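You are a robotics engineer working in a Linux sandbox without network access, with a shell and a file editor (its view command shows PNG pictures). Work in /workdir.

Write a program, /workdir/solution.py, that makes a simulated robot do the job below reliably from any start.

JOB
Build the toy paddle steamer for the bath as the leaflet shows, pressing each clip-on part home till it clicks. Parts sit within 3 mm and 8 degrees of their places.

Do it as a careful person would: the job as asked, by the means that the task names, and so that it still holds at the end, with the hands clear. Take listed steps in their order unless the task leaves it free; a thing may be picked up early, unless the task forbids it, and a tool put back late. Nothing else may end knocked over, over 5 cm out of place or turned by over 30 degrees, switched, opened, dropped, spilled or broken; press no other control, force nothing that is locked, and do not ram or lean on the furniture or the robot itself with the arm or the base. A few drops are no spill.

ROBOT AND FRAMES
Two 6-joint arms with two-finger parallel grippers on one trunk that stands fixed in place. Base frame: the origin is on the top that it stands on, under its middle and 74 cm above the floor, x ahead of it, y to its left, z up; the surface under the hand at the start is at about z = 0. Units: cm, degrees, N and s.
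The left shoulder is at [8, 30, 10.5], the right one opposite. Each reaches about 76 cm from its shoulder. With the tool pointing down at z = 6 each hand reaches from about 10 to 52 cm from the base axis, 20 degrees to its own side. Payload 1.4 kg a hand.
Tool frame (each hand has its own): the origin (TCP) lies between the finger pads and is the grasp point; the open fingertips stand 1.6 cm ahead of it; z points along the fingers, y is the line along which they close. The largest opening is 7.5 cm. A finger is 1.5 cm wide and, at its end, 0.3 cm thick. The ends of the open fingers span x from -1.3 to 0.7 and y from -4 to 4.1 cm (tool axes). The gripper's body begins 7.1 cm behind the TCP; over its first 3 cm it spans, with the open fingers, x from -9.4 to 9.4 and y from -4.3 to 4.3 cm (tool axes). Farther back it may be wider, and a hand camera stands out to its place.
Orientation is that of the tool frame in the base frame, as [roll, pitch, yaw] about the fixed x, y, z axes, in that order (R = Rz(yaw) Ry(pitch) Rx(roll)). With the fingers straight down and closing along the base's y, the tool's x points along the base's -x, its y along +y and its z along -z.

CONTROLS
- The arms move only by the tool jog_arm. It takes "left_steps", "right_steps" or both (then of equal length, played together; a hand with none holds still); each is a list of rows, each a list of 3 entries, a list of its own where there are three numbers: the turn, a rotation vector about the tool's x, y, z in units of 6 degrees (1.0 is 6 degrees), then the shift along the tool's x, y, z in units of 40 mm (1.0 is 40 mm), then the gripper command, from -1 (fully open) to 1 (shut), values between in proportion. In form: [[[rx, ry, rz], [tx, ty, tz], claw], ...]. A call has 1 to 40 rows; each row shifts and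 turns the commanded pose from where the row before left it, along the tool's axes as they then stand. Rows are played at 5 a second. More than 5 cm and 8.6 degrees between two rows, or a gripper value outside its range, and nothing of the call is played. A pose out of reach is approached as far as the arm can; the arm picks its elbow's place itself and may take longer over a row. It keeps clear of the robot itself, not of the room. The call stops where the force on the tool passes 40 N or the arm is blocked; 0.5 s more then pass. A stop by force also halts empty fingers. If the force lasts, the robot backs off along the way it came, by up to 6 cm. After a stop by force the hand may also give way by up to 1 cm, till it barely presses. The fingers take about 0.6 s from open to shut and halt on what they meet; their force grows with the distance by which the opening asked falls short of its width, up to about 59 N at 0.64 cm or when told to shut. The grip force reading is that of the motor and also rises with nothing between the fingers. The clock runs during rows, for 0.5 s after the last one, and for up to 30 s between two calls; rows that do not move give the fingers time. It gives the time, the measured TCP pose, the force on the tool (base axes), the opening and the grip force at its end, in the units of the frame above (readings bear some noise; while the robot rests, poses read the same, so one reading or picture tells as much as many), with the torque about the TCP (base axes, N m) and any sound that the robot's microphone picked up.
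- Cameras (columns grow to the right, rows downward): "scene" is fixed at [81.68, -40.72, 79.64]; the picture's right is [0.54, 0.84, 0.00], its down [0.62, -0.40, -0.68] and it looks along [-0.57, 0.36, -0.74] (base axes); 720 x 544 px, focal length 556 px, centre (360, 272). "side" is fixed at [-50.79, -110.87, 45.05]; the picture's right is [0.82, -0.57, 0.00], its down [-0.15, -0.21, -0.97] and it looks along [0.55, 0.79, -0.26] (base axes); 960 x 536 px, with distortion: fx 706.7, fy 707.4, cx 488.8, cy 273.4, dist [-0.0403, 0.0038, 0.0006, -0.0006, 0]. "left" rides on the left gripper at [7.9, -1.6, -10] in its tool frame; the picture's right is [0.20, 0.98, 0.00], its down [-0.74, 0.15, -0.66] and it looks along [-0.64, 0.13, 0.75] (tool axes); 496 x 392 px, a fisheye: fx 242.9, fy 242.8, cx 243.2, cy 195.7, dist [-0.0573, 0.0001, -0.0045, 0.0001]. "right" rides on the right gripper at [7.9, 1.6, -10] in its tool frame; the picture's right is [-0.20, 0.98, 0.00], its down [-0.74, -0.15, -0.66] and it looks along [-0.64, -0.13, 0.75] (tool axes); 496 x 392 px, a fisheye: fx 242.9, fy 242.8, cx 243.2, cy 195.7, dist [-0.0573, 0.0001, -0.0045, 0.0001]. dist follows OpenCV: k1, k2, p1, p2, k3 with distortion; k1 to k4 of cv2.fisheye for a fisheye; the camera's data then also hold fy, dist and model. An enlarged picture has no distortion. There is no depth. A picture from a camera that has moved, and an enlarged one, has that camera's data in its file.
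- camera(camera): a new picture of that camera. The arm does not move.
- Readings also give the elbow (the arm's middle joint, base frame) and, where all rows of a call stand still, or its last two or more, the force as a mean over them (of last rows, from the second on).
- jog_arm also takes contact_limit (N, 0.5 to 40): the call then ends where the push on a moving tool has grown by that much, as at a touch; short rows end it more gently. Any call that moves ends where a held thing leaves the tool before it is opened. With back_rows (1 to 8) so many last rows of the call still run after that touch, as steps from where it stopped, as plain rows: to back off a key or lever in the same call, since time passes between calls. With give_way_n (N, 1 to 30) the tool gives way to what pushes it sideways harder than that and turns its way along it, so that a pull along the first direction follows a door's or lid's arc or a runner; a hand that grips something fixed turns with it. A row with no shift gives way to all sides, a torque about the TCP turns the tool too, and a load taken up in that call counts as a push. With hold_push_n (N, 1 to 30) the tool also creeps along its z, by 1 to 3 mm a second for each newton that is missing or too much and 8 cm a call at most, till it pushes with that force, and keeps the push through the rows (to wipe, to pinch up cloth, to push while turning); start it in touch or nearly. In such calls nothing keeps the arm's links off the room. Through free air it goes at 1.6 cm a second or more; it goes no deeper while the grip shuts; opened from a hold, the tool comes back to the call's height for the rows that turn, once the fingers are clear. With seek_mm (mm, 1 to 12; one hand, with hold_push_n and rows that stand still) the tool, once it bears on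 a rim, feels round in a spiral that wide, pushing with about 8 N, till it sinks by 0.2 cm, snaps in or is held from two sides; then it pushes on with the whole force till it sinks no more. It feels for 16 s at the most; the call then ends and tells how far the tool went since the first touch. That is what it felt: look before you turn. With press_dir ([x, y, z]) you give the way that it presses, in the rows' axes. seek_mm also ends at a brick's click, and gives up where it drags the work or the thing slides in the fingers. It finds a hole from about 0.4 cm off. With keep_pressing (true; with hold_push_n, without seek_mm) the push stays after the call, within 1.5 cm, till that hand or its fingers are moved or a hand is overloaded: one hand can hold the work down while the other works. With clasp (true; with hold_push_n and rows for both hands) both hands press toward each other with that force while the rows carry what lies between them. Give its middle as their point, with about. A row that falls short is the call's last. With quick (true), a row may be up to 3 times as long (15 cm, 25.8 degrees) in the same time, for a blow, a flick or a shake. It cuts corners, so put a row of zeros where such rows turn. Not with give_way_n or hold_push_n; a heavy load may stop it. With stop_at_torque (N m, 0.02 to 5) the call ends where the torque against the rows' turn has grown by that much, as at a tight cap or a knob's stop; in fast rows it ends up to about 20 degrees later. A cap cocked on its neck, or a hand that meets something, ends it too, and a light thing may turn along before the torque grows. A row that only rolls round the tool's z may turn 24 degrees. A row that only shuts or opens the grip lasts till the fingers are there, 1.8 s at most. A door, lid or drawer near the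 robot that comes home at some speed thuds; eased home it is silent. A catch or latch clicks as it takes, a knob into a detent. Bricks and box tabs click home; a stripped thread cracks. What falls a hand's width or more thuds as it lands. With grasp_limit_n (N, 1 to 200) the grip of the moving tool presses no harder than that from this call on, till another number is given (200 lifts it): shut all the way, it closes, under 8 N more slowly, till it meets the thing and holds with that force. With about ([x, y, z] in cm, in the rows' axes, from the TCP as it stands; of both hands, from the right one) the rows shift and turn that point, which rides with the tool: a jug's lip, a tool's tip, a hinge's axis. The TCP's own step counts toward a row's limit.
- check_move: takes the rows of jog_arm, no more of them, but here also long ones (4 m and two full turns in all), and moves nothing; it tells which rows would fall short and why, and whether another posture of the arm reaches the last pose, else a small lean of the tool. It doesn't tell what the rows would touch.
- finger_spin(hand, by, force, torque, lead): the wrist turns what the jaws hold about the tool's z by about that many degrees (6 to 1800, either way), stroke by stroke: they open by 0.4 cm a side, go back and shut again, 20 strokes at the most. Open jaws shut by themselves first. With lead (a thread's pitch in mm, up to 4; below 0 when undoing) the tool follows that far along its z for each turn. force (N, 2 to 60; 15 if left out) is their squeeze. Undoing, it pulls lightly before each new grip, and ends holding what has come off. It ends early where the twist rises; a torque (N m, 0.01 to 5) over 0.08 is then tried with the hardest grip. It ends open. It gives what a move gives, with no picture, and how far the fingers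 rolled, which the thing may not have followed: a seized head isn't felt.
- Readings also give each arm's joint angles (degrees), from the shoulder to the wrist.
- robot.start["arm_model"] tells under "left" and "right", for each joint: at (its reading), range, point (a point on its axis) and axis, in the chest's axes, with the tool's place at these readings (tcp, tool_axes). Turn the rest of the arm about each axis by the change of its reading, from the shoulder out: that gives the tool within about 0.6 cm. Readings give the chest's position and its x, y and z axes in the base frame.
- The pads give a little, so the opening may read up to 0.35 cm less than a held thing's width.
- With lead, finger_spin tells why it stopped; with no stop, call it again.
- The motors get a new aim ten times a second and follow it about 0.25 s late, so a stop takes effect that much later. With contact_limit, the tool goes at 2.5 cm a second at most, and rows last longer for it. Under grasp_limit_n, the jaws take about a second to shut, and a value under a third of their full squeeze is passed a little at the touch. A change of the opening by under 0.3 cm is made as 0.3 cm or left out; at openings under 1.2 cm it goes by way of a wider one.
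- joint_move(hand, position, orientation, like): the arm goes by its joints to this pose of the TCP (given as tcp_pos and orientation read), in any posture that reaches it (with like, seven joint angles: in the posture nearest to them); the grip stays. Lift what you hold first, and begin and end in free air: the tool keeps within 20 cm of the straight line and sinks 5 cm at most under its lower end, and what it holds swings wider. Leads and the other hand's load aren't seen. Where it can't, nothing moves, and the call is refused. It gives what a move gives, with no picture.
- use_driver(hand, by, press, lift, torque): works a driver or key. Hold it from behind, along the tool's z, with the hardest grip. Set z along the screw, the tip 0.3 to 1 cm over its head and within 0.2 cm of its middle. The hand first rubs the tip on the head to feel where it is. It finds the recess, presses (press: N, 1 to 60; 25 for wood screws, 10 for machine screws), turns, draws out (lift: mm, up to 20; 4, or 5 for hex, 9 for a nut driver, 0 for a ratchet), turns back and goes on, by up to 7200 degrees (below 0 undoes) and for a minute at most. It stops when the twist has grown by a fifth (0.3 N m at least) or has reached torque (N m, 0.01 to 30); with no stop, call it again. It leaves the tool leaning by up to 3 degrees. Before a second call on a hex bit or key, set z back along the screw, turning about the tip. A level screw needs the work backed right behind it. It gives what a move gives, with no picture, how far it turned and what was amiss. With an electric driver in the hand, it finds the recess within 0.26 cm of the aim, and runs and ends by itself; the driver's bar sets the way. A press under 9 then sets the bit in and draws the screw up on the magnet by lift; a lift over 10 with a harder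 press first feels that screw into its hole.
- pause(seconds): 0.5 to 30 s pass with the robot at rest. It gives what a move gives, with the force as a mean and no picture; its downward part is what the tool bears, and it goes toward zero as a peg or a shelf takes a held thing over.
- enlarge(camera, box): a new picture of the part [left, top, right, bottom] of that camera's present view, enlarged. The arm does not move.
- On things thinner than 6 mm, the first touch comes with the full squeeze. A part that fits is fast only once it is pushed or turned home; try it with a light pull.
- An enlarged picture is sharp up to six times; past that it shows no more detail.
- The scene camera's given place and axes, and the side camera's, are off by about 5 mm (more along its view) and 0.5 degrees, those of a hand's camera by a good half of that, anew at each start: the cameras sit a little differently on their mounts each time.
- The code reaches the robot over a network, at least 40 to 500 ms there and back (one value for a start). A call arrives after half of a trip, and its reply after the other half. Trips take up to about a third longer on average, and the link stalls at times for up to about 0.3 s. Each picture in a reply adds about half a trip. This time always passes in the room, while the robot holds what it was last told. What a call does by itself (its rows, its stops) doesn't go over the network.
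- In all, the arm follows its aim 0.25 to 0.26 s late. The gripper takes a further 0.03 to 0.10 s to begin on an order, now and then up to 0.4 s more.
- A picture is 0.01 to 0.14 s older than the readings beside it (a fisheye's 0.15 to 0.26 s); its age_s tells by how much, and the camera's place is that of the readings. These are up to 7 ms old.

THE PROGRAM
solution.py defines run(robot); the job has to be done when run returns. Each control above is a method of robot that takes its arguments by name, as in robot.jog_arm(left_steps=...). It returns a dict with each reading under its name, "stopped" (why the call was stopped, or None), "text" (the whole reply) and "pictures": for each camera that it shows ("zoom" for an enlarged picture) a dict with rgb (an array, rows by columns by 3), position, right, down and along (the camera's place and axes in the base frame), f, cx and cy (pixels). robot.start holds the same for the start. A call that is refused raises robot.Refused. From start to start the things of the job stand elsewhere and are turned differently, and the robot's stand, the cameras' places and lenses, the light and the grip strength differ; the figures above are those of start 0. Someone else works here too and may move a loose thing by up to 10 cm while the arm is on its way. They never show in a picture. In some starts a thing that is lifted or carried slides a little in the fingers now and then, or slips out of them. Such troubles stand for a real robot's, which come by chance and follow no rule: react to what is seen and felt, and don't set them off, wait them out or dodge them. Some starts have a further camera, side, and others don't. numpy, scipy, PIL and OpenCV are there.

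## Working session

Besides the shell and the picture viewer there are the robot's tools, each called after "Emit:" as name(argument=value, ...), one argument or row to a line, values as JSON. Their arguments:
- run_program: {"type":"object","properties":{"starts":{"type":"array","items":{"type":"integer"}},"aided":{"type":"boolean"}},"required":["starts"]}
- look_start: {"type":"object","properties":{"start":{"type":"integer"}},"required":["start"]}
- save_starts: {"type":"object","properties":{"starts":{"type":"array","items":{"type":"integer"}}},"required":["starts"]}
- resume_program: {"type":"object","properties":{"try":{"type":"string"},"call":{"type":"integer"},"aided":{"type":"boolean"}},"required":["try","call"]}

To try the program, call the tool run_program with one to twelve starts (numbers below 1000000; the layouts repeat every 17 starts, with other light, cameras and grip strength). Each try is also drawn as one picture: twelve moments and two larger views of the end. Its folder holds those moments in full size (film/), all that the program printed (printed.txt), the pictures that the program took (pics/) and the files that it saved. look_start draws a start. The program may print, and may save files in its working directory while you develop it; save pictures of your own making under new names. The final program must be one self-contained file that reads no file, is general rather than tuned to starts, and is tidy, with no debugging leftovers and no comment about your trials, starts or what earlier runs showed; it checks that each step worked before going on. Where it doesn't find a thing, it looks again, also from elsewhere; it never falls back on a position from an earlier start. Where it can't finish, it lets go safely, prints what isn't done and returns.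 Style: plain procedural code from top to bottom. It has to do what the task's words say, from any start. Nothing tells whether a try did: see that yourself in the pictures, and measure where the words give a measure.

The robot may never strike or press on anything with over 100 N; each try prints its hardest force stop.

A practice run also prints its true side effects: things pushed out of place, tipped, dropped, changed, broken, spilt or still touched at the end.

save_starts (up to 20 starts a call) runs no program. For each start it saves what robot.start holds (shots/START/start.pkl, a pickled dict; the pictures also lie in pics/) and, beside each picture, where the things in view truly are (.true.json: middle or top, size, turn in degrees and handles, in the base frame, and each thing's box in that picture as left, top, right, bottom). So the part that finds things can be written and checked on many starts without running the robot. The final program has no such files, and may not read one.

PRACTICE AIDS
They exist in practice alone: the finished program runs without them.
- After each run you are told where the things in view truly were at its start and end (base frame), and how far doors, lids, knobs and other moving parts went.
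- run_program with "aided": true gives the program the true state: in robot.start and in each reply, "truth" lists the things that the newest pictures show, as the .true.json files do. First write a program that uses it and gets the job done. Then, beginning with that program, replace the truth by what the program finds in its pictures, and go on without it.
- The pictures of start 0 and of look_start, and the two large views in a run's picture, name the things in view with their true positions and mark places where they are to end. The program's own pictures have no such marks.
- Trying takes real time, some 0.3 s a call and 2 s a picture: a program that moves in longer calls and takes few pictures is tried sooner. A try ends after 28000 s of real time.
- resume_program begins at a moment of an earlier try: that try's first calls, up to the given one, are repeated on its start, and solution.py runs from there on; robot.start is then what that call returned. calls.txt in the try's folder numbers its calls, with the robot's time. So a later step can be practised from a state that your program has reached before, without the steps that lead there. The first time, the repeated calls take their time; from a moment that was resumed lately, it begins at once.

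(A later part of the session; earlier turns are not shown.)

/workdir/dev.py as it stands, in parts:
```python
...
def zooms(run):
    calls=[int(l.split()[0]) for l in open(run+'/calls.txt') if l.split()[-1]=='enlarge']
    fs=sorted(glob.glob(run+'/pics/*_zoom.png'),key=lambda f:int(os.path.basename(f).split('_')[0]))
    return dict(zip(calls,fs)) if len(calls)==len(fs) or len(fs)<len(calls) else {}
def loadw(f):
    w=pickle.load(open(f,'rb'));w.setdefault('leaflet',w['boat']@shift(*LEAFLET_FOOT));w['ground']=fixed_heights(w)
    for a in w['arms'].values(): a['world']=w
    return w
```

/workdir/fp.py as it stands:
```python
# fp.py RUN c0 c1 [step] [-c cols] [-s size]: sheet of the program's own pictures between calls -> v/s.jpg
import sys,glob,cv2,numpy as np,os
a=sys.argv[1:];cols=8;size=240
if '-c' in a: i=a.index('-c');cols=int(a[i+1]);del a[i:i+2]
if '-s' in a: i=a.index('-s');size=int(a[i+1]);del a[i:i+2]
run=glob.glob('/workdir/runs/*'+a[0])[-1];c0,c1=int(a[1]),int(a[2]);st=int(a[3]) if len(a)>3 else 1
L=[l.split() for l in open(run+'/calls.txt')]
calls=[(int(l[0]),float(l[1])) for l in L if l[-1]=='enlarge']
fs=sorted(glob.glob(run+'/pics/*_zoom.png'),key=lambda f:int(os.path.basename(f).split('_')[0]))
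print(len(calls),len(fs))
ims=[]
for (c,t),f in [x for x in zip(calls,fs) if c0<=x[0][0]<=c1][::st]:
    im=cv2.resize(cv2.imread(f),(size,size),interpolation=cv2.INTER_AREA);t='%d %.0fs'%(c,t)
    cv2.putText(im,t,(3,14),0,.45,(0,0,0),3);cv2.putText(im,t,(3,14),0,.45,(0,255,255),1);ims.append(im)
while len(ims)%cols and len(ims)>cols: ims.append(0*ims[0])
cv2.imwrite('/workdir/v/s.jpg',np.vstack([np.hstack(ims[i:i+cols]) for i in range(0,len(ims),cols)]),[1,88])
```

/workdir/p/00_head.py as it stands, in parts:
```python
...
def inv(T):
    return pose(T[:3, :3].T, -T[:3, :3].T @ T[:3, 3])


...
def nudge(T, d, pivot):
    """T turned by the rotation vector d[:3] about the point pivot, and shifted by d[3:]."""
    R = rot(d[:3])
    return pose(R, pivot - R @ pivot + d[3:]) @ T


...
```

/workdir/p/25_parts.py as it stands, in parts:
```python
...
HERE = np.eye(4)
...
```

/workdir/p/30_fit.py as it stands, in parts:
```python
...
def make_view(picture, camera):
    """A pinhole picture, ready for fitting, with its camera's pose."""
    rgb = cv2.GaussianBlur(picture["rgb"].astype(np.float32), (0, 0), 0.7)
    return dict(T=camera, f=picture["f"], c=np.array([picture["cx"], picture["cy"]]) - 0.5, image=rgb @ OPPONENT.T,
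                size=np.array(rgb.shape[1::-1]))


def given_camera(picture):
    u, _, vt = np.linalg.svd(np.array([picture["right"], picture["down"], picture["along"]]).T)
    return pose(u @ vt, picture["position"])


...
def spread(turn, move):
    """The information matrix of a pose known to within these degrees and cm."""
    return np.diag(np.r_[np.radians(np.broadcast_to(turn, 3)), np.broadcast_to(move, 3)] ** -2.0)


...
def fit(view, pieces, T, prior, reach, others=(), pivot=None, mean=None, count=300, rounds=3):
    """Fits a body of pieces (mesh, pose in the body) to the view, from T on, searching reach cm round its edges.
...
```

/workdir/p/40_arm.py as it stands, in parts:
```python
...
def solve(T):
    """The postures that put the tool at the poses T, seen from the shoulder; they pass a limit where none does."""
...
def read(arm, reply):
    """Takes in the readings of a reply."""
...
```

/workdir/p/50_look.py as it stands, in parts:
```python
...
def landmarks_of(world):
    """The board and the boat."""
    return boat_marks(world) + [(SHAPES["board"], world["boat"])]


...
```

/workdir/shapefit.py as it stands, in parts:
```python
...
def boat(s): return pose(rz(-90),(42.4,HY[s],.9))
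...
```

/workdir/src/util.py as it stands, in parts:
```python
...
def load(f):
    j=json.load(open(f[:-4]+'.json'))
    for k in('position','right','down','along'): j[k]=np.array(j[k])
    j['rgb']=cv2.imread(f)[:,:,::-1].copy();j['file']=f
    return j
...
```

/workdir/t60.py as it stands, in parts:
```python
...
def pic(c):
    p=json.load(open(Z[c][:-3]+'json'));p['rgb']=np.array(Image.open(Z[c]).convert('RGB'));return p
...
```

View /workdir/v/s.jpg

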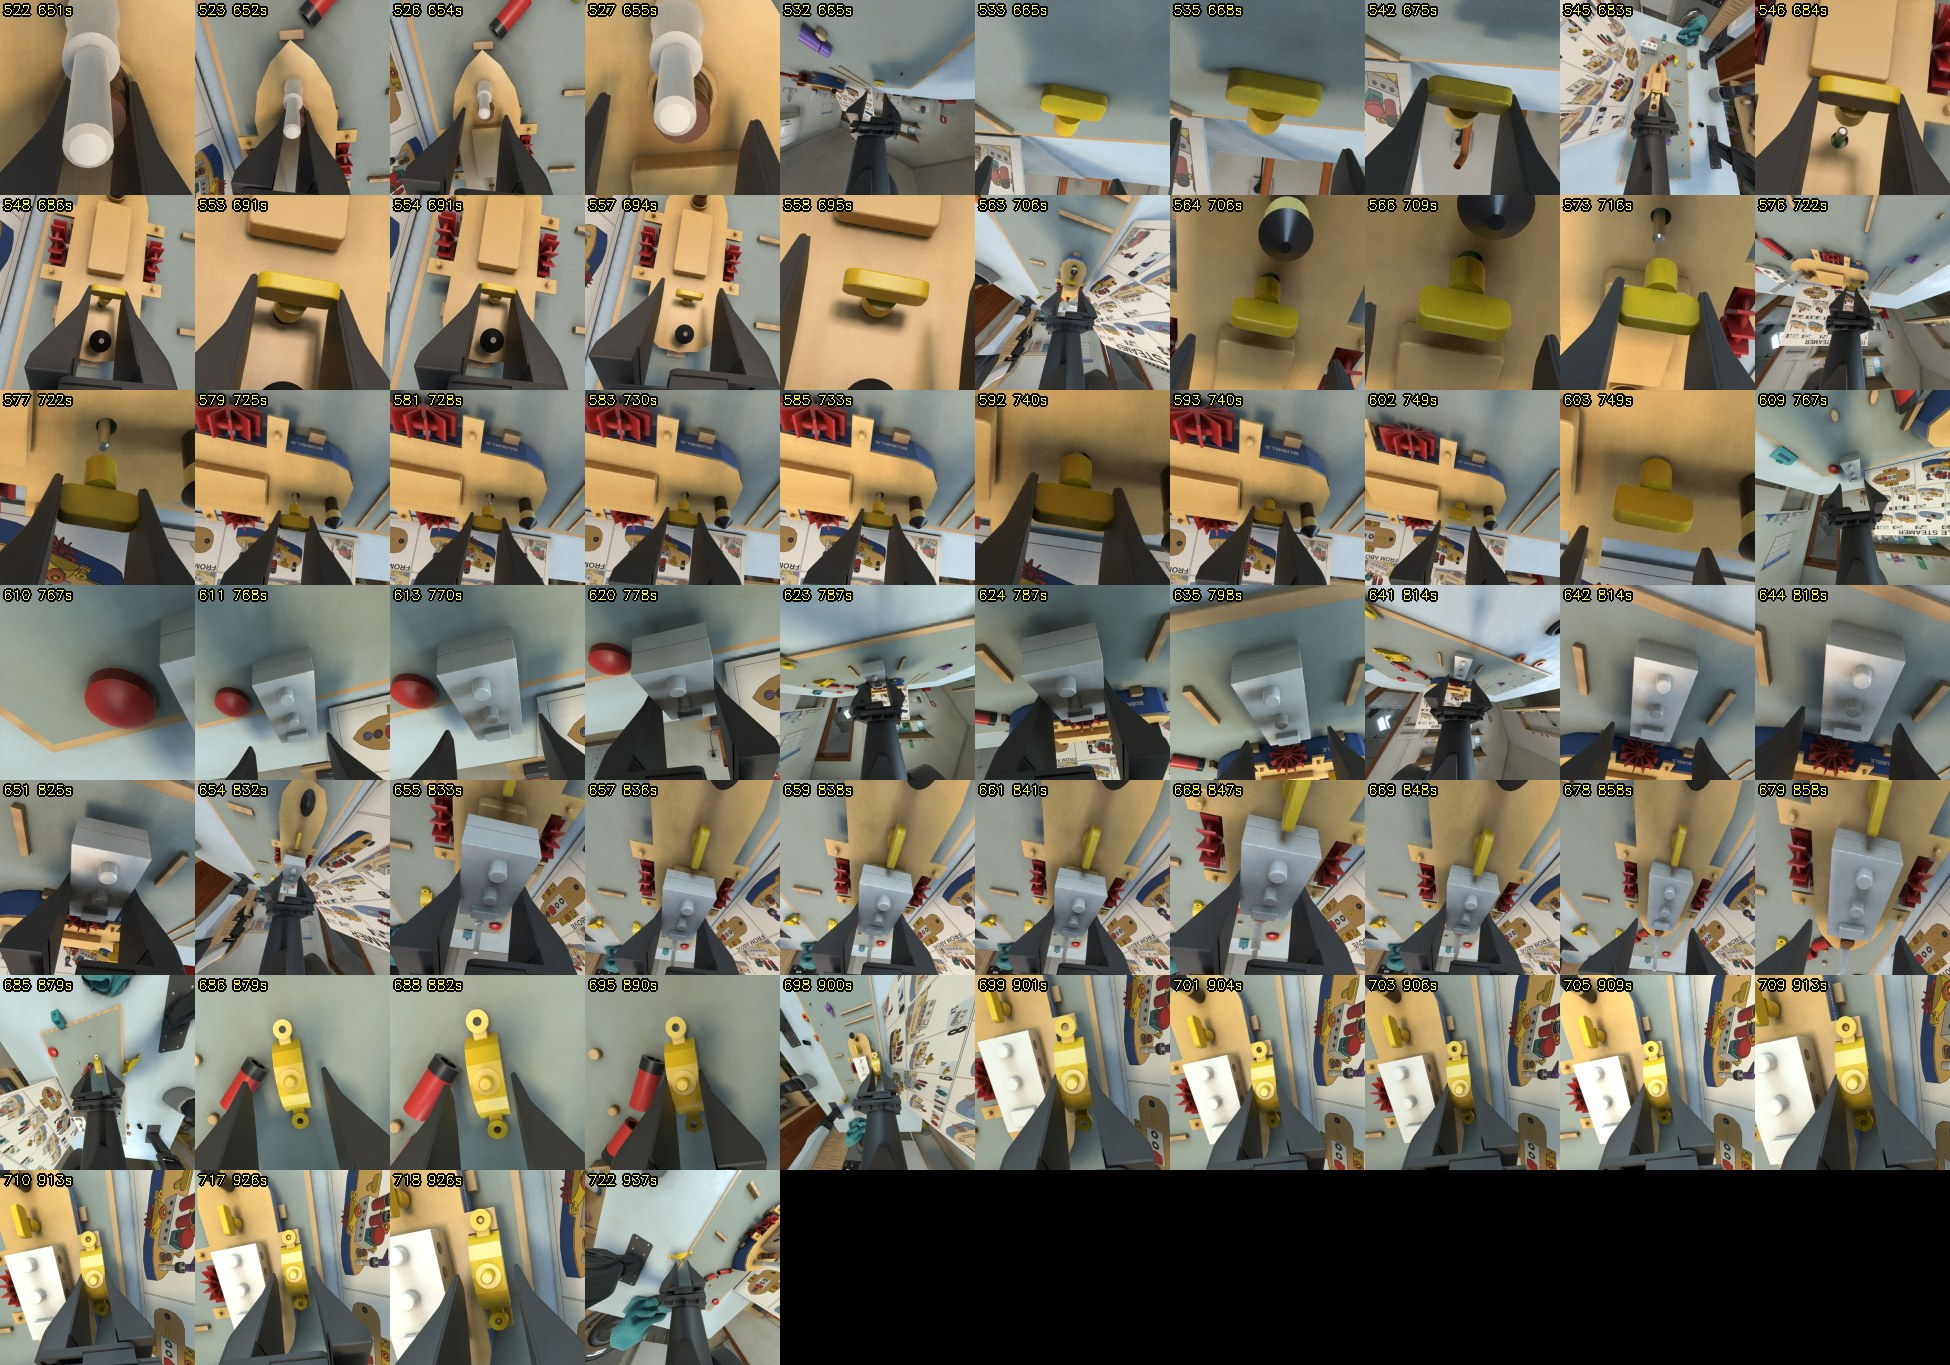

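```bash
cd /workdir; python t60.py 039_start1015 42.45 2.47 9 576 654 698 701 710 717 722 730;  awk '$1>676 && $1<724' runs/039_start1015/calls.txt | awk '{printf "%s:%s:%s ",$1,$2,substr($4,1,1)}'
```

```text
576 board 0.69 boat 0.64 [0.64 1.77 0.19] [-0.01  0.22 -0.28]
654 board 0.66 boat 0.42 [ 0.68 -4.96  0.18] [ 0.73 -0.37 -0.6 ]
698 board 0.66 boat 0.62 [-0.14 -1.03  0.05] [ 0.   -0.03  0.05]
701 board 0.60 boat 0.52 [ 0.09 -0.94  0.44] [ 0.03  0.05 -0.15]
710 board 0.55 boat 0.54 [-4.5  -2.2   0.22] [-0.05  0.11  0.  ]
717 board 0.65 boat 0.54 [-7.28 -4.56 -0.06] [-0.03 -0.   -0.01]
722 board 0.69 boat 0.72 [-0.69 -7.85 -0.29] [0.06 0.07 0.55]
730 board 0.67 boat 0.85 [-1.16 -6.3   1.28] [0.13 0.19 0.12]
677:857.8:j 678:858.2:e 679:858.4:e 680:869.2:j 681:869.3:c 682:875.0:j 683:876.2:j 684:878.4:j 685:878.8:e 686:879.3:e 687:881.6:j 688:882.0:e 689:884.0:j 690:885.0:j 691:886.1:j 692:887.3:j 693:888.5:j 694:889.5:j 695:889.9:e 696:897.9:j 697:900.1:j 698:900.5:e 699:900.8:e 700:903.4:j 701:903.8:e 702:906.1:j 703:906.5:e 704:908.9:j 705:909.3:e 706:910.5:j 707:911.5:j 708:912.5:j 709:912.8:e 710:913.1:e 711:916.1:j 712:917.9:j 713:919.8:j 714:923.1:j 715:924.5:j 716:925.7:j 717:926.1:e 718:926.3:e 719:929.5:c 720:934.0:j 721:936.2:j 722:936.6:e 723:937.1:e 
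```

View /workdir/v/s.jpg

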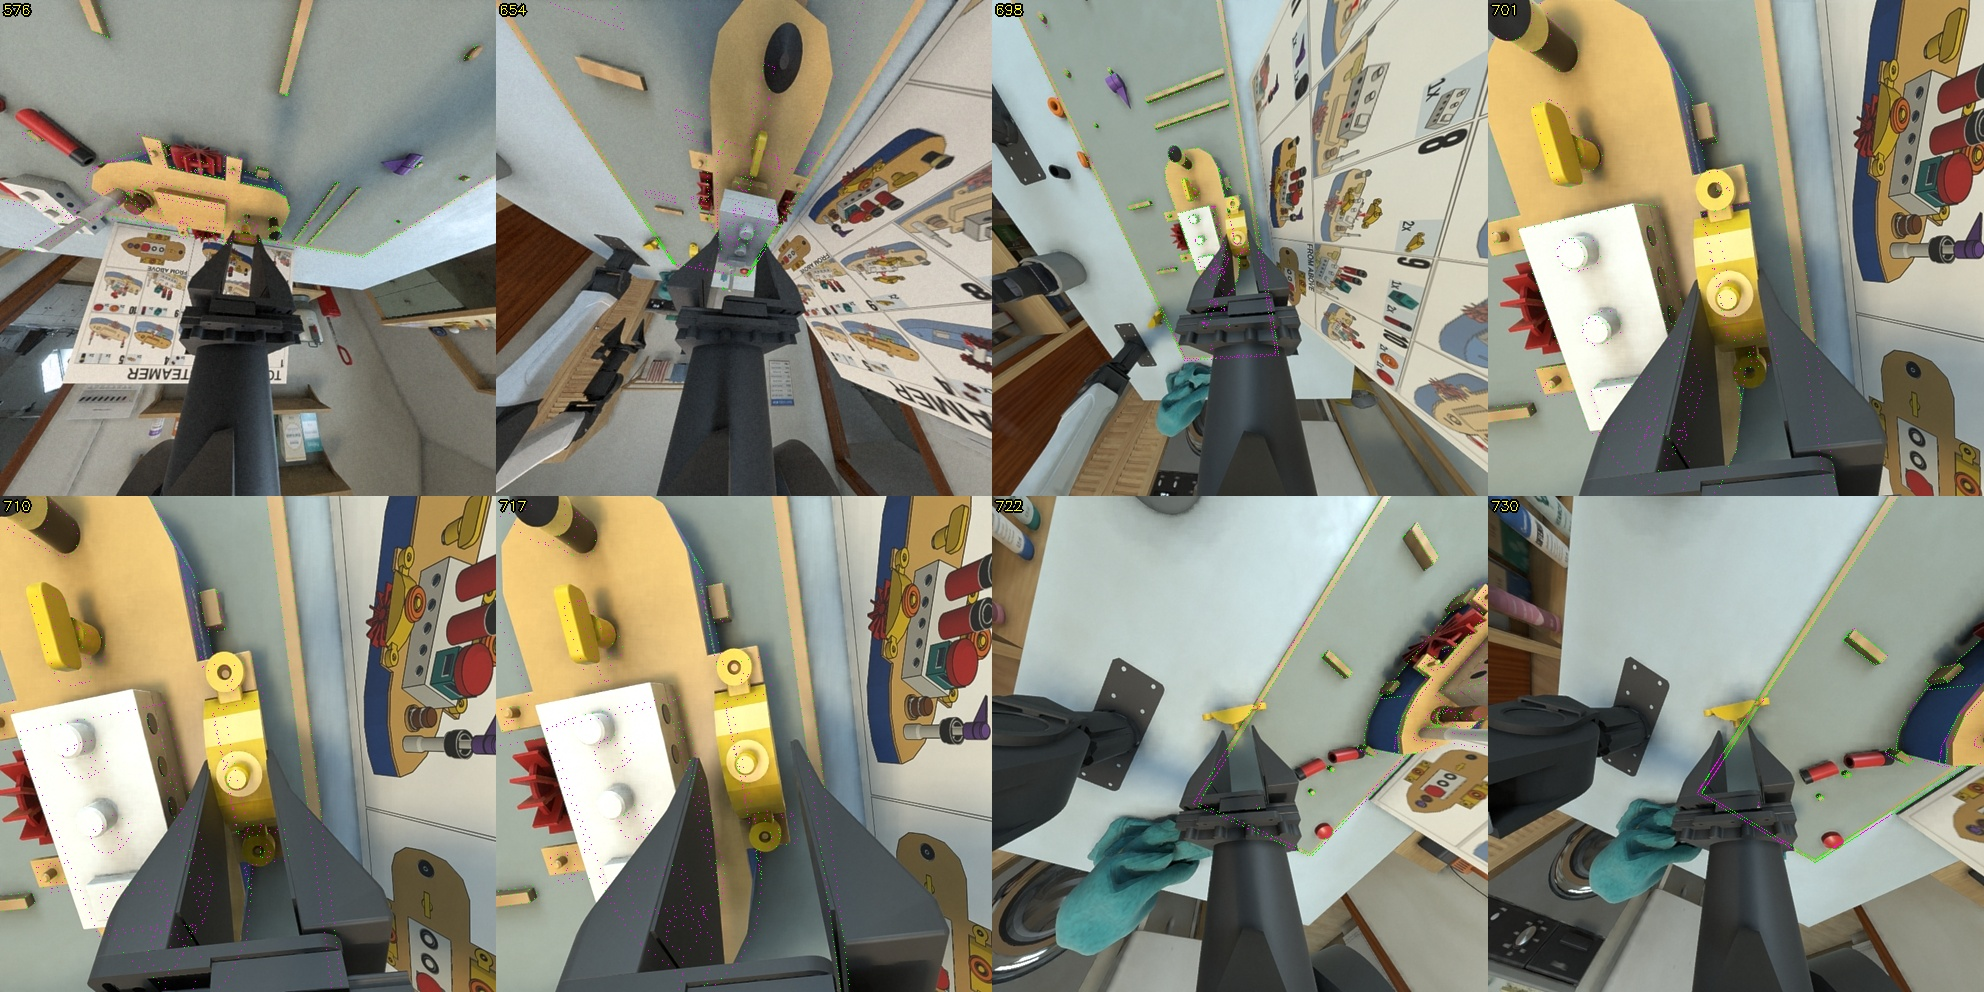

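```bash
cd /workdir; python fp.py 039_start1015 703 722 1 -c 4 -s 496; python - <<'EOF'
from dev import *
Z=zooms('/workdir/runs/039_start1015')
for c in (698,701,703,705,709,710,717,722):
    p=json.load(open(Z[c][:-3]+'json'));print(c,p['position'],p['along'],p['right'])
EOF
sed -n 161,260p p/45_room.py
```

```text
790 790
698 [51.46, 4.14, 24.72] [-0.1823, -0.2689, -0.9458] [0.9765, -0.1614, -0.1424]
701 [51.13, 4.57, 21.2] [-0.2061, -0.2632, -0.9425] [0.9738, -0.1494, -0.1713]
703 [51.12, 4.76, 20.82] [-0.2029, -0.2651, -0.9427] [0.9756, -0.1379, -0.1712]
705 [51.12, 4.79, 20.72] [-0.1963, -0.2628, -0.9447] [0.977, -0.1349, -0.1655]
709 [51.04, 4.7, 20.12] [-0.2011, -0.2427, -0.949] [0.9763, -0.1296, -0.1737]
710 [51.04, 4.7, 20.12] [-0.201, -0.2425, -0.9491] [0.9763, -0.1295, -0.1737]
717 [51.15, 4.78, 23.18] [-0.1879, -0.2415, -0.9521] [0.9783, -0.1321, -0.1595]
722 [20.23, -18.98, 19.77] [0.1276, -0.1203, -0.9845] [0.8362, 0.5468, 0.0415]
def clear_way(field, arm, goal, high):
    """The shortest of some ways to a posture that keeps well clear of everything, else the roomiest.

    There is none if the hand would meet something toward the way's end.
    """
    start, tried = arm["aim"], []
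    ends = chain(np.array([start, goal]))[:, 6, :3, 3]
    room_at_ends = clearance_at(arm, field, np.array([start, goal]), arm["gap"])
    ways = [] if high else [[goal]] + [out + back[::-1] + [goal] for out in exits(arm, start)
                                       for back in exits(arm, goal)]
    ways.sort(key=lambda way: norm(np.diff([start] + way, axis=0)).sum())
    ways += [[raised(arm, start, h), np.r_[start[0], bent, 0, start[5]], np.r_[goal[0], bent, 0, goal[5]],
              raised(arm, goal, h), goal] for bent in ((-15, 15, 45), (0, -10, 45)) for h in (5, 12)]
    for way in ways:
        q = np.vstack([between(a, b, 0.6, 2) for a, b in zip([start] + way, way)])
        away, gaps = norm(chain(q)[:, 6, None, :3, 3] - ends), clearance_at(arm, field, q, arm["gap"])
        needed = np.minimum(1.2 if arm["located"] else 1.5, (room_at_ends - 0.3 + 0.25 * away).min(1))
        tried.append(((gaps - needed).min(), (gaps[away[:, 1] < away[:, 0]] < -0.15).any(), way))
        if tried[-1][0] >= -0.01:
            break
    _, barred, way = max(tried, key=lambda t: t[0])
    note("travel", arm["hand"], goal, len(tried), "short %.2f" % max(t[0] for t in tried), "BARRED" * int(barred))  #DEV
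    return [] if barred else way


def travel(world, arm, goal, opening=None):
    """Takes the arm to a posture, if need be by a high way, and sets the fingers there. Tells whether it got there."""
    for high in (False, True) if leeway(arm, goal) > -1 else ():
        if arm["adrift"]:
            steady(arm)
        way = clear_way(room(world, arm["held"]), arm, goal, high)
        if not way:
            return False
        if jog(arm, np.repeat(way, 2, 0), rest=0):
            return opening is None or abs(min(opening, WIDEST) - arm["opening"]) < 0.1 or jog(arm, [], opening, rest=2)
        note("TRAVEL CUT SHORT", arm["q"], goal)  #DEV
        jog(arm, [raised(arm, arm["aim"], 3)], rest=2)
        if arm["held"] and dropped(arm):
            return False
    return False


def allowed(arm, goal):
    """Asks the robot whether the arm may come down to a pose of the tool without meeting the robot itself."""
    q = posture(arm, goal)
    path = [arm["aim"], *between(arm["aim"], raised(arm, q, 12), 10, 25), raised(arm, q, 6), raised(arm, q, 3), q]
    try:
        text = arm["robot"].check_move(**{arm["hand"] + "_steps": rows_for(path, arm["opening"])})["text"]
    except arm["robot"].Refused:
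        return True
    note("   allowed?", text)  #DEV
    return f" {len(path) - 1} (row" not in text
```

View /workdir/v/s.jpg

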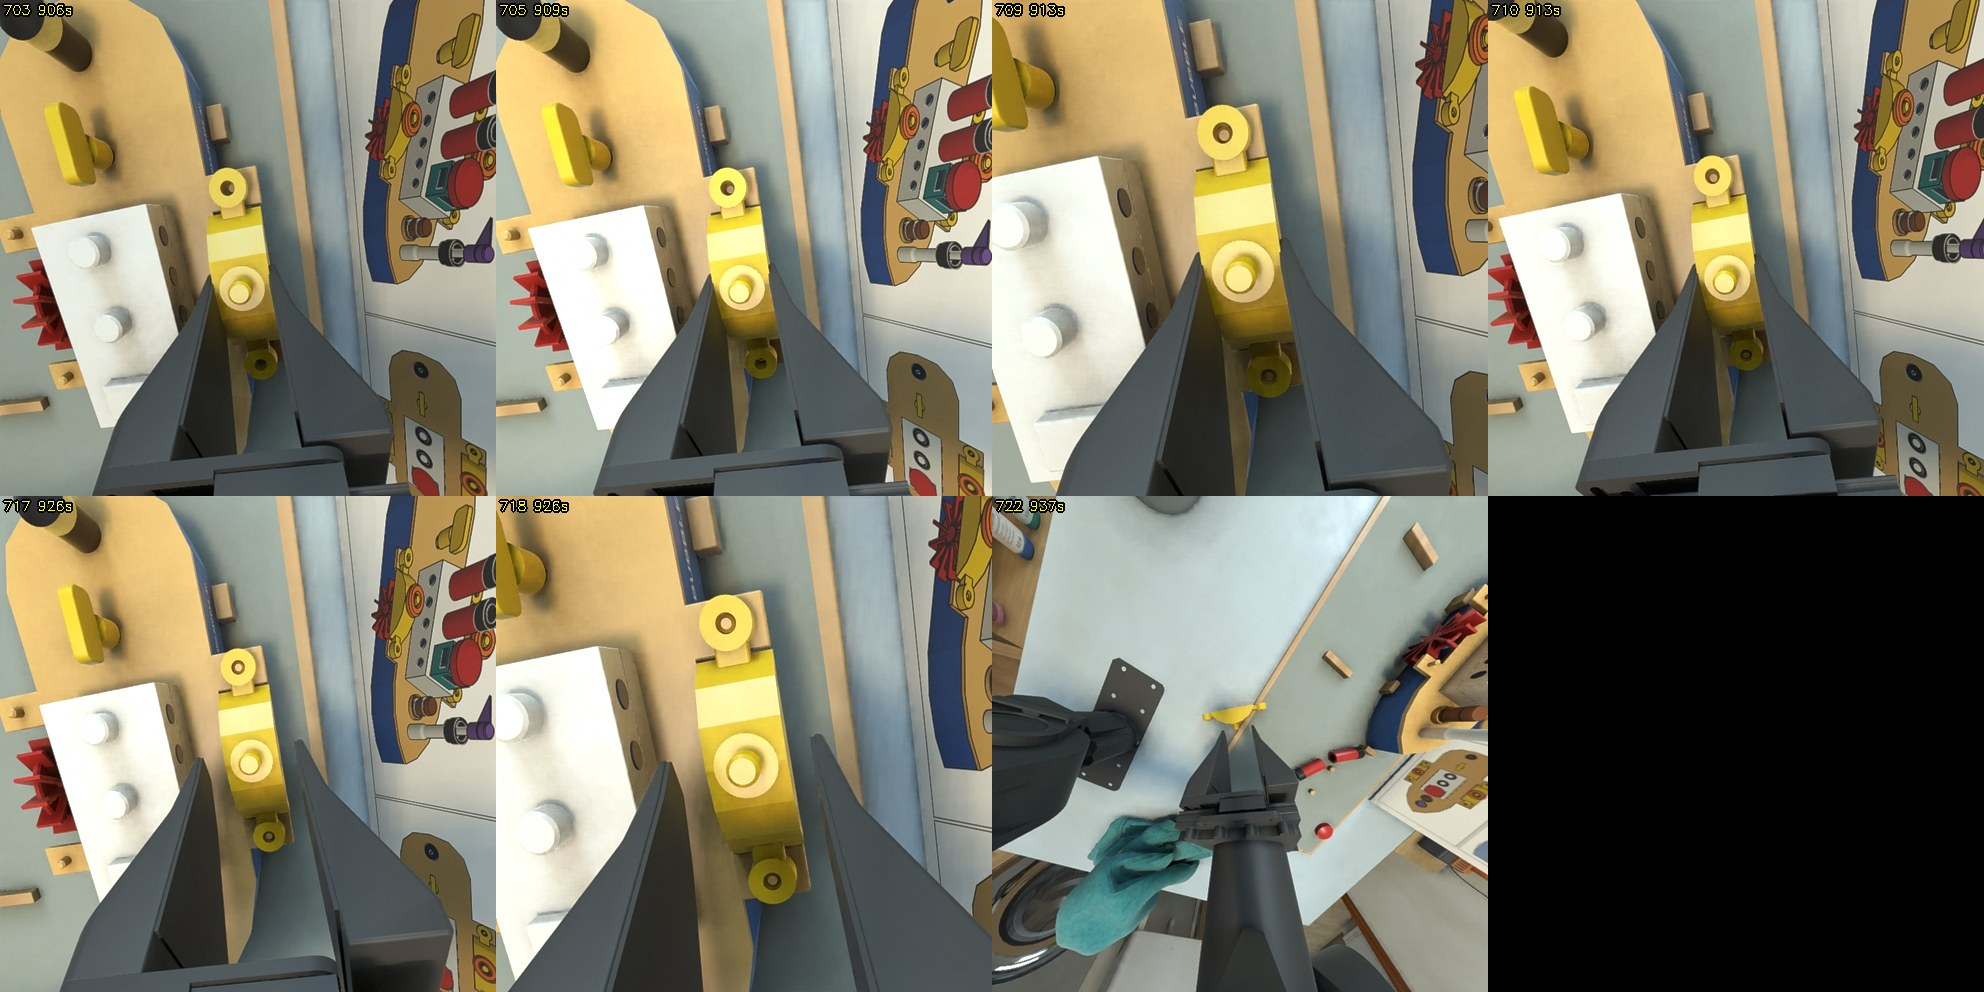

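```bash
cd /workdir; sed -n 1,118p p/45_room.py; sed -n '/^def between/,$p' p/40_arm.py
```

```text
# ---------------------------------------------------------------- keeping clear of things

CELL = 0.2
RINGS = np.array([0, 1, 2, 3, 5, 7, 9, 11, 14, 17, 20, 25, 32])
CORNER, CELLS = np.array([-30.0, -85.0]), (525, 850)


@cache
def skin(kind):
    """Points close together all over a shape, but for the board's great flat faces."""
    shape, chance = SHAPES[kind], np.random.default_rng(0)
    faces = np.repeat(shape["F"], np.ceil(shape["area"] * (shape["area"] < 300) / 0.007).astype(int), 0)
    points = (shape["V"][faces] * chance.dirichlet([1, 1, 1], len(faces))[:, :, None]).sum(1)
    return chance.permutation(np.vstack([points, shape["V"]]))


def cells(corner, shape, points):
    ij = np.clip(((points[..., :2] - corner) / CELL).astype(int), 0, np.array(shape[:2]) - 1)
    return ij[..., 0], ij[..., 1]


def pile(corner, heights, points):
    np.maximum.at(heights, cells(corner, heights.shape, points), points[:, 2].astype(np.float32))


def make_field(corner, heights):
    """For each cell of a height map, the greatest heights within rings of growing size."""
    layers = [heights]
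    for k in range(1, RINGS[-1] + 1):
        heights = cv2.dilate(heights, cv2.getStructuringElement(cv2.MORPH_CROSS if k % 2 else cv2.MORPH_RECT, (3, 3)))
        if k in RINGS:
            layers.append(heights)
    return dict(corner=corner, layers=np.stack(layers, -1))


def clearance(field, centres, radii):
    """The least gap between each set of balls and the things of the field."""
    layers = field["layers"]
    above = centres[..., 2:].astype(np.float32) - layers[cells(field["corner"], layers.shape, centres)]
    across = (np.r_[0, RINGS[:-1] + 0.5] * CELL).astype(np.float32)
    distance = np.sqrt((np.maximum(above, 0) ** 2 + across ** 2).min(-1)) + np.minimum(above[..., 0], 0)
    return (np.minimum(distance, RINGS[-1] * CELL) - radii).min(-1)


def over_board(boat, points, margin=0):
    """Tells which points lie over the board, or within the margin round it."""
    local, corners = (points[..., :2] - boat[:2, 3]) @ boat[:2, :2], SHAPES["board"]["V"][:, :2]
    return ((local > corners.min(0) - margin) & (local < corners.max(0) + margin)).all(-1)


def fixed_heights(world):
    """The height map of the table with the board, the leaflet's stand and the robot's own feet."""
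    stand, xy = world["leaflet"], CORNER + CELL * (np.moveaxis(np.indices(CELLS), 0, -1) + 0.5)
    heights = np.where(over_board(world["boat"], xy), BOARD_TOP, 0).astype(np.float32)
    pile(CORNER, heights, apply(world["boat"], skin("board")))
    x, y = np.moveaxis((xy - stand[:2, 3]) @ stand[:2, :2], -1, 0)
    leaflet = (np.abs(x) < 22) & (y > 0)
    heights[leaflet] = np.minimum(0.18 + 1.75 * y[leaflet], 28)
    left, right = (frames_of(arm)[0, :2, 3] for arm in world["arms"].values())
    across = unit(left - right)
    xy = (xy - (left + right) / 2) @ np.array([(across[1], -across[0]), across]).T + (6, 0)
    for side in SIDE.values():
        heights[(np.abs(xy - (6, 30 * side)) < (4.2, 10.2)).all(-1)] = 2
        heights[norm(xy - (6, 30 * side)) < 6.5] = 14
    heights[norm(xy) < 6.5] = 5
    heights[(np.abs(xy + (10, 0)) < (13.5, 3.5)).all(-1)] = 99
    return heights


def room(world, without=None, step=None):
    """The field of all that stands on the table, but for one part; with a step, as it will be when that is due."""
    heights = world["ground"].copy()
    earlier = LEAFLET[:LEAFLET.index(step)] if step else []
    for kind, T in ([(s["kind"], seat_of(world, s)) for s in earlier]
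                    + [(part["kind"], part["T"]) for part in world["parts"] if part is not without]):
        if T is not None:
            pile(CORNER, heights, apply(T, skin(kind)))
    return make_field(CORNER, heights)


def own_field(kind, T, floor):
    """The field of one part alone, on a floor of this height."""
    reach = SHAPES[kind]["radius"] + 7
    corner = apply(T, SHAPES[kind]["middle"])[:2] - reach
    heights = np.full((int(2 * reach / CELL),) * 2, floor, np.float32)
    pile(corner, heights, apply(T, skin(kind)))
    return make_field(corner, heights)


def hand_balls():
    """Balls that fill the hand, fingertips first: x, y, z, radius and the share of the opening that they move by."""
    balls = []
    for below in (0.12, 0.45, 0.85, 1.35, 2.0, 2.8, 3.7, 4.8, 6.0, 7.2):
        z = FINGER[0, 0] - below
        back, front, inner, outer = (np.interp(-z, -FINGER[:, 0], column) for column in FINGER[:, 1:].T)
        r = (outer - inner) / 2
        for x in np.linspace(back + r, front - r, int(np.clip((front - back) / (4 * r) + 1.5, 4, 5))):
            balls += [(x, side * (inner + r), z, r, side / 2) for side in (1, -1)]
    balls += [(-8.9, side * 1.3, -6.6, 1.2, side / 2) for side in (1, -1)]
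    balls += [(x, y, -7.7, 1.8, 0) for x in (-8.3, -5.5, -2.7, 0.1) for y in (-3, -1, 1, 3)]
    balls += [(-4.4, 0, z, 3.6, 0) for z in (-11, -14.5)]
    balls += [(x, y, z, r, 0) for x, z, r in ((8.8, -11.2, 2.1), (5.5, -12.5, 1.2), (2, -12.5, 1.2))
              for y in (-1.5, 1.5)]
    return np.array(balls)


HAND = hand_balls()


def hand_clearance(field, T, opening, balls=HAND):
    """The clearance of the hand at each of the poses T."""
    if len(T) > 1000:
        halves = zip(np.array_split(T, 2), np.array_split(np.broadcast_to(opening, len(T)), 2))
        return np.concatenate([hand_clearance(field, *half, balls) for half in halves])
    local = balls[:, :3] + np.multiply.outer(np.multiply.outer(opening, balls[:, 4]), [0, 1, 0])
    return clearance(field, local @ np.swapaxes(T[:, :3, :3], 1, 2) + T[:, None, :3, 3], balls[:, 3])


def between(a, b, cm, degrees):
    """Postures from just after a up to b, so close that the tool shifts and turns by no more than this."""
    T = chain(np.linspace(a, b, 9))[:, 6]
    turn = np.degrees(norm(rotvec(np.swapaxes(T[:-1, :3, :3], 1, 2) @ T[1:, :3, :3])))
    count = int(np.ceil(8.2 * max(norm(np.diff(T[:, :3, 3], axis=0)).max() / cm, turn.max() / degrees, 0.01)))
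    return np.linspace(a, b, count + 1)[1:]


def rows_for(path, opening):
    """The rows that lead the tool from the first posture through the others."""
    T = chain(np.array(path))[:, 6]
    return [[(np.degrees(rotvec(D[:3, :3])) / 6).tolist(), (D[:3, 3] / 4).tolist(), 1 - 2 * opening / WIDEST]
            for D in (inv(a) @ b for a, b in zip(T, T[1:]))]


def jog(arm, postures, opening=None, cm=4.0, degrees=8.0, rest=1, **options):
    """Leads the arm's command through the postures, then holds it for rest rows. Tells whether it got there."""
    arm["opening"] = arm["opening"] if opening is None else float(np.clip(opening, 0, WIDEST))
    path = [arm["aim"]]
    for q in postures:
        path.extend(between(path[-1], np.clip(q, LOWEST, HIGHEST), cm, degrees))
    rows = rows_for(path + [path[-1]] * rest, arm["opening"])
    for k in range(0, len(rows), 40):
        read(arm, arm["robot"].jog_arm(**{arm["hand"] + "_steps": rows[k:k + 40]}, **options))
        if arm["reply"]["stopped"] or "out of reach" in arm["reply"]["text"]:
            arm.update(aim=arm["q"], adrift=True)
            return False
    arm["aim"] = path[-1]
    return True


def steady(arm):
    """Sends the arm to the pose that it is meant to have, since a move that is cut short leaves its command unknown."""
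    q = np.clip(arm["aim"], LOWEST + 1, HIGHEST - 1)
    T = arm["shoulder"] @ chain(q)[6]
    turn = Rotation.from_matrix(T[:3, :3]).as_euler("xyz", degrees=True)
    try:
        read(arm, arm["robot"].joint_move(hand=arm["hand"], position=T[:3, 3].tolist(), orientation=turn.tolist(),
                                          like=list(arm["reply"][arm["hand"] + "_joint angles"])))
    except arm["robot"].Refused:
        return
    arm.update(aim=arm["q"] if arm["reply"]["stopped"] else q, adrift=bool(arm["reply"]["stopped"]))
```

```bash
cd /workdir; sed -n '1,/^def between/p' p/40_arm.py
```

```text
# ---------------------------------------------------------------- the arms

# A posture holds the angles of the base, shoulder and elbow and of the wrist's pitch, sway and roll.
SIDE = dict(left=1, right=-1)
LOWEST = np.array([-140, -80, -62, -87, -87, -117])
HIGHEST = np.array([140, 115, 82, 87, 87, 117])
LINKS = np.array([(0, 0, 0), (2, 0, 0), (0, 0, 26.4), (24.5, 0, 6), (7.4, 0, 0), (0, 0, 0)])
AXES = (2, 1, 1, 1, 2, 0)
TOOL = pose(ry(90), (16.63, 0, -4.4))
WIDEST = 7.5

# The errors of an arm's readings: joint offsets, the shoulder's pose, a part that passes as the arm moves on,
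# and the pose of the camera's mount about the fingertips. Turns are in radians.
OFFSETS, FOOT, PASSING, MOUNT = (slice(k, k + 6) for k in range(0, 24, 6))
DOUBT = np.r_[[0.04] * 6, [0.01] * 3, 2.5, 2.5, 0.2, [0.0035] * 3, [0.11] * 3, [0.006] * 3, [0.05] * 3]


def chain(q):
    """The frames of the six joints and of the tool, seen from the shoulder, for one posture or many."""
    q, T, frames = np.radians(q), HERE, []
    for j, axis in enumerate(AXES):
        a, b = (axis + 1) % 3, (axis + 2) % 3
        M = np.zeros(q.shape[:-1] + (4, 4)) + pose(None, LINKS[j])
        M[..., a, a] = M[..., b, b] = np.cos(q[..., j])
        M[..., b, a] = np.sin(q[..., j])
        M[..., a, b] = -M[..., b, a]
        T = T @ M
        frames.append(T)
    return np.stack(frames + [T @ TOOL], -3)


def solve(T):
    """The postures that put the tool at the poses T, seen from the shoulder; they pass a limit where none does."""
    R = T[..., :3, :3] @ TOOL[:3, :3].T
    x, y, z = np.moveaxis(T[..., :3, 3] - R @ TOOL[:3, 3], -1, 0)
    base = np.arctan2(y, x)
    c, s = np.cos(base)[..., None], np.sin(base)[..., None]
    ahead, aside = c * R[..., 0, :] + s * R[..., 1, :], c * R[..., 1, :] - s * R[..., 0, :]
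    pitch = np.arctan2(-R[..., 2, 0], ahead[..., 0])
    u, v = np.hypot(x, y) - LINKS[1, 0] - LINKS[4, 0] * np.cos(pitch), z + LINKS[4, 0] * np.sin(pitch)
    upper, lower, far = norm(LINKS[2]), norm(LINKS[3]), np.hypot(u, v)
    shoulder = np.arctan2(u, v) - np.arccos(np.clip((upper ** 2 + far ** 2 - lower ** 2) / (2 * upper * far), -1, 1))
    forearm = (np.arctan2(upper * np.cos(shoulder) - v, u - upper * np.sin(shoulder))
               + np.arctan2(LINKS[3, 2], LINKS[3, 0]))
    return np.degrees(np.stack([base, shoulder, forearm - shoulder, pitch - forearm,
                                np.arcsin(np.clip(aside[..., 0], -1, 1)),
                                np.arctan2(-aside[..., 2], aside[..., 1])], -1))


def own_side(arm, q):
    """A posture of the left arm, mirrored if the arm is the right one."""
    return q * np.array([SIDE[arm["hand"]], 1, 1, 1, SIDE[arm["hand"]], SIDE[arm["hand"]]], float)


def leeway(arm, q):
    """How far the postures lie inside the joints' limits, read and true; a straight elbow costs the wrist some."""
    true = q + np.degrees(arm["errors"][OFFSETS])
    inside = np.minimum(np.minimum(q, true + 2) - LOWEST, HIGHEST - np.maximum(q, true - 2)).min(-1)
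    return np.minimum(inside, HIGHEST[3] + 2.5 - true[..., 3] - 85 / np.maximum(q[..., 2] + 76, 1))


def slip(d):
    return pose(rot(d[:3]), d[3:])


def tool_reading(hand, reply):
    R = Rotation.from_euler("xyz", reply[hand + "_orientation"], degrees=True).as_matrix()
    return pose(R, reply[hand + "_tcp_pos"])


def make_arm(world, robot, hand):
    lens = robot.start["pictures"][hand]
    arm = dict(world=world, robot=robot, hand=hand, shoulder=shift(6, 30 * SIDE[hand], 10.5), errors=np.zeros(24),
               doubt=np.diag(DOUBT ** 2), lens=lens, held=None, located=False, adrift=False, opening=WIDEST,
               camera=inv(tool_reading(hand, robot.start)) @ given_camera(lens))
    read(arm, robot.start)
    arm["aim"] = arm["q"]
    return arm


def read(arm, reply):
    """Takes in the readings of a reply."""
    hand = arm["hand"]
    q = solve(inv(arm["shoulder"]) @ tool_reading(hand, reply))
    keep = np.ones(24)
    keep[PASSING] = np.exp(-norm(q - arm.get("q", q)) / 10)
    arm["errors"] = arm["errors"] * keep
    arm["doubt"] = arm["doubt"] * np.outer(keep, keep) + np.diag((1 - keep ** 2) * DOUBT ** 2)
    arm.update(q=q, gap=reply[hand + "_finger_gap"], force=np.array(reply[hand + "_wrist_force"]), reply=reply,
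               moved=True)
    arm["world"]["snap"] += "snap" in str(reply.get("heard"))


def frames_of(arm, q=None, errors=None):
    """Where the joints and the tool truly are, at the present posture or at others."""
    errors = arm["errors"] if errors is None else errors
    frames = arm["shoulder"] @ slip(errors[FOOT]) @ chain((arm["q"] if q is None else q) + np.degrees(errors[OFFSETS]))
    frames[..., 6, :, :] = frames[..., 6, :, :] @ slip(errors[PASSING])
    return frames


def tool(arm, q=None):
    return frames_of(arm, q)[..., 6, :, :]


def mount(arm, errors=None):
    """The camera's pose in the tool's frame."""
    return slip((arm["errors"] if errors is None else errors)[MOUNT]) @ arm["camera"]


def posture(arm, T):
    """The joint readings at which the tool truly is at the poses T."""
    errors = arm["errors"]
    return (solve(inv(arm["shoulder"] @ slip(errors[FOOT])) @ T @ inv(slip(errors[PASSING])))
            - np.degrees(errors[OFFSETS]))


def jacobian(arm, point, q=None):
    """How a point that rides with the tool moves, in cm for each radian of each joint."""
    frames = frames_of(arm, q)[..., :6, :, :]
    axes = np.stack([frames[..., j, :3, axis] for j, axis in enumerate(AXES)], -2)
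    return np.swapaxes(np.cross(axes, point[..., None, :] - frames[..., :3, 3]), -1, -2)


def between(a, b, cm, degrees):
```

```bash
cd /workdir; cat > t61.py <<'EOF'
import sys
sys.argv=['','039_start1015','42.45','2.47','10']
exec(open('t60.py').read().split("if __name__")[0])
W=loadw('runs/038_start760/w10.pkl');arm=W['arms']['right'];DEV['verbose']=True
print(W['boat'][:3,3],np.degrees(arm['errors'][:9]),arm['errors'][9:12])
def truecam(c):
    p=pic(c);view=make_view(p,given_camera(p));eye=view['T'][:3,3];mid=boat[:3,3]
    marks=landmarks_of(w);res=[]
    for i in range(40):
        M=nudge(HERE,np.r_[np.radians(rng.normal(0,2.5,3)),0,0,0],eye)
        T=fit(view,marks,M,spread(3,1),1.0,(),mid,M,300)['T'];res.append(fit(view,marks,T,spread(3,1),.15,(),mid,T,400,2))
    r=max(res,key=lambda r:r['support']);return given_camera(p),inv(r['T'])@view['T'],r['support']
p0=json.load(open(run+'/pics/000_right.json'));print(p0)
out={}
for c in (685,698,717,722,730,735,752,760,773):
    g,t,s=truecam(c);q=solve(inv(arm['shoulder'])@g@inv(arm['camera']));qt=solve(inv(arm['shoulder'])@t@inv(arm['camera']));print(c,'%.2f'%s,q,qt-q,(t@inv(arm['camera']))[:3,3]);out[c]=q,t
pickle.dump(out,open('v/t61.pkl','wb'))
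EOF
python t61.py
```

```text
[43.   -0.04  0.9 ] [-3.52  1.34 -1.55 -3.67 -1.81  2.35 -0.37 -0.49 -0.21] [-3.94  0.31 -0.02]
{'position': [32.01, -28.06, 23.21], 'right': [0.2125, 0.9772, 0.0071], 'down': [0.7408, -0.1658, 0.6508], 'along': [0.6371, -0.133, -0.7592], 'f': 242.9, 'cx': 243.2, 'cy': 195.7, 'fy': 242.8, 'dist': [-0.0573, 0.0001, -0.0045, 0.0001], 'model': 'fisheye', 'age_s': 0.161}
685 0.49 [ 37.6   24.92   5.68  80.34 -17.75 -50.8 ] [ 1.19 -4.46  4.8  -5.35  0.37  3.29] [ 31.59 -19.78   7.15]
698 0.63 [ 24.58  53.24 -54.74  84.03  24.07 115.63] [  1.78  -8.77  15.83 -11.84  -2.72   3.77] [48.44  1.77 12.39]
717 0.61 [ 25.18  52.5  -48.71  78.84  26.2  115.03] [  1.48  -7.59  13.23 -10.6   -2.98   4.07] [48.3   2.53 10.89]
722 0.61 [-0.75 -0.12 39.28 67.7  26.75 39.71] [ 1.12 -4.65  1.84 -1.77 -2.33  3.65] [ 21.38 -20.28   6.99]
730 0.64 [ 2.64  4.52 34.74 71.81 20.17 45.26] [ 2.35 -4.05  1.31 -1.72 -2.55  4.92] [ 21.64 -20.35   6.65]
735 0.60 [-2.05  1.03 38.45 69.01 26.63 39.53] [ 0.7  -3.77  0.87 -0.63 -2.26  2.9 ] [ 21.56 -20.8    7.32]
752 0.57 [ 58.52  49.44 -26.89 118.53 -15.19  29.39] [ 0.05  1.62 -3.73 -1.31  1.8  -7.47] [22.07 -8.03 11.04]
760 0.64 [ 53.09 -34.13  55.03  55.22 -34.11  72.72] [-2.69 -2.39 -0.57  0.39  2.24  0.39] [ 20.81 -20.26   6.74]
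773 0.61 [ 45.68  38.88 -36.33  77.55 -12.5   41.91] [ 2.08 -2.27  3.22 -4.05 -1.05  3.75] [36.89  2.78 11.81]
```

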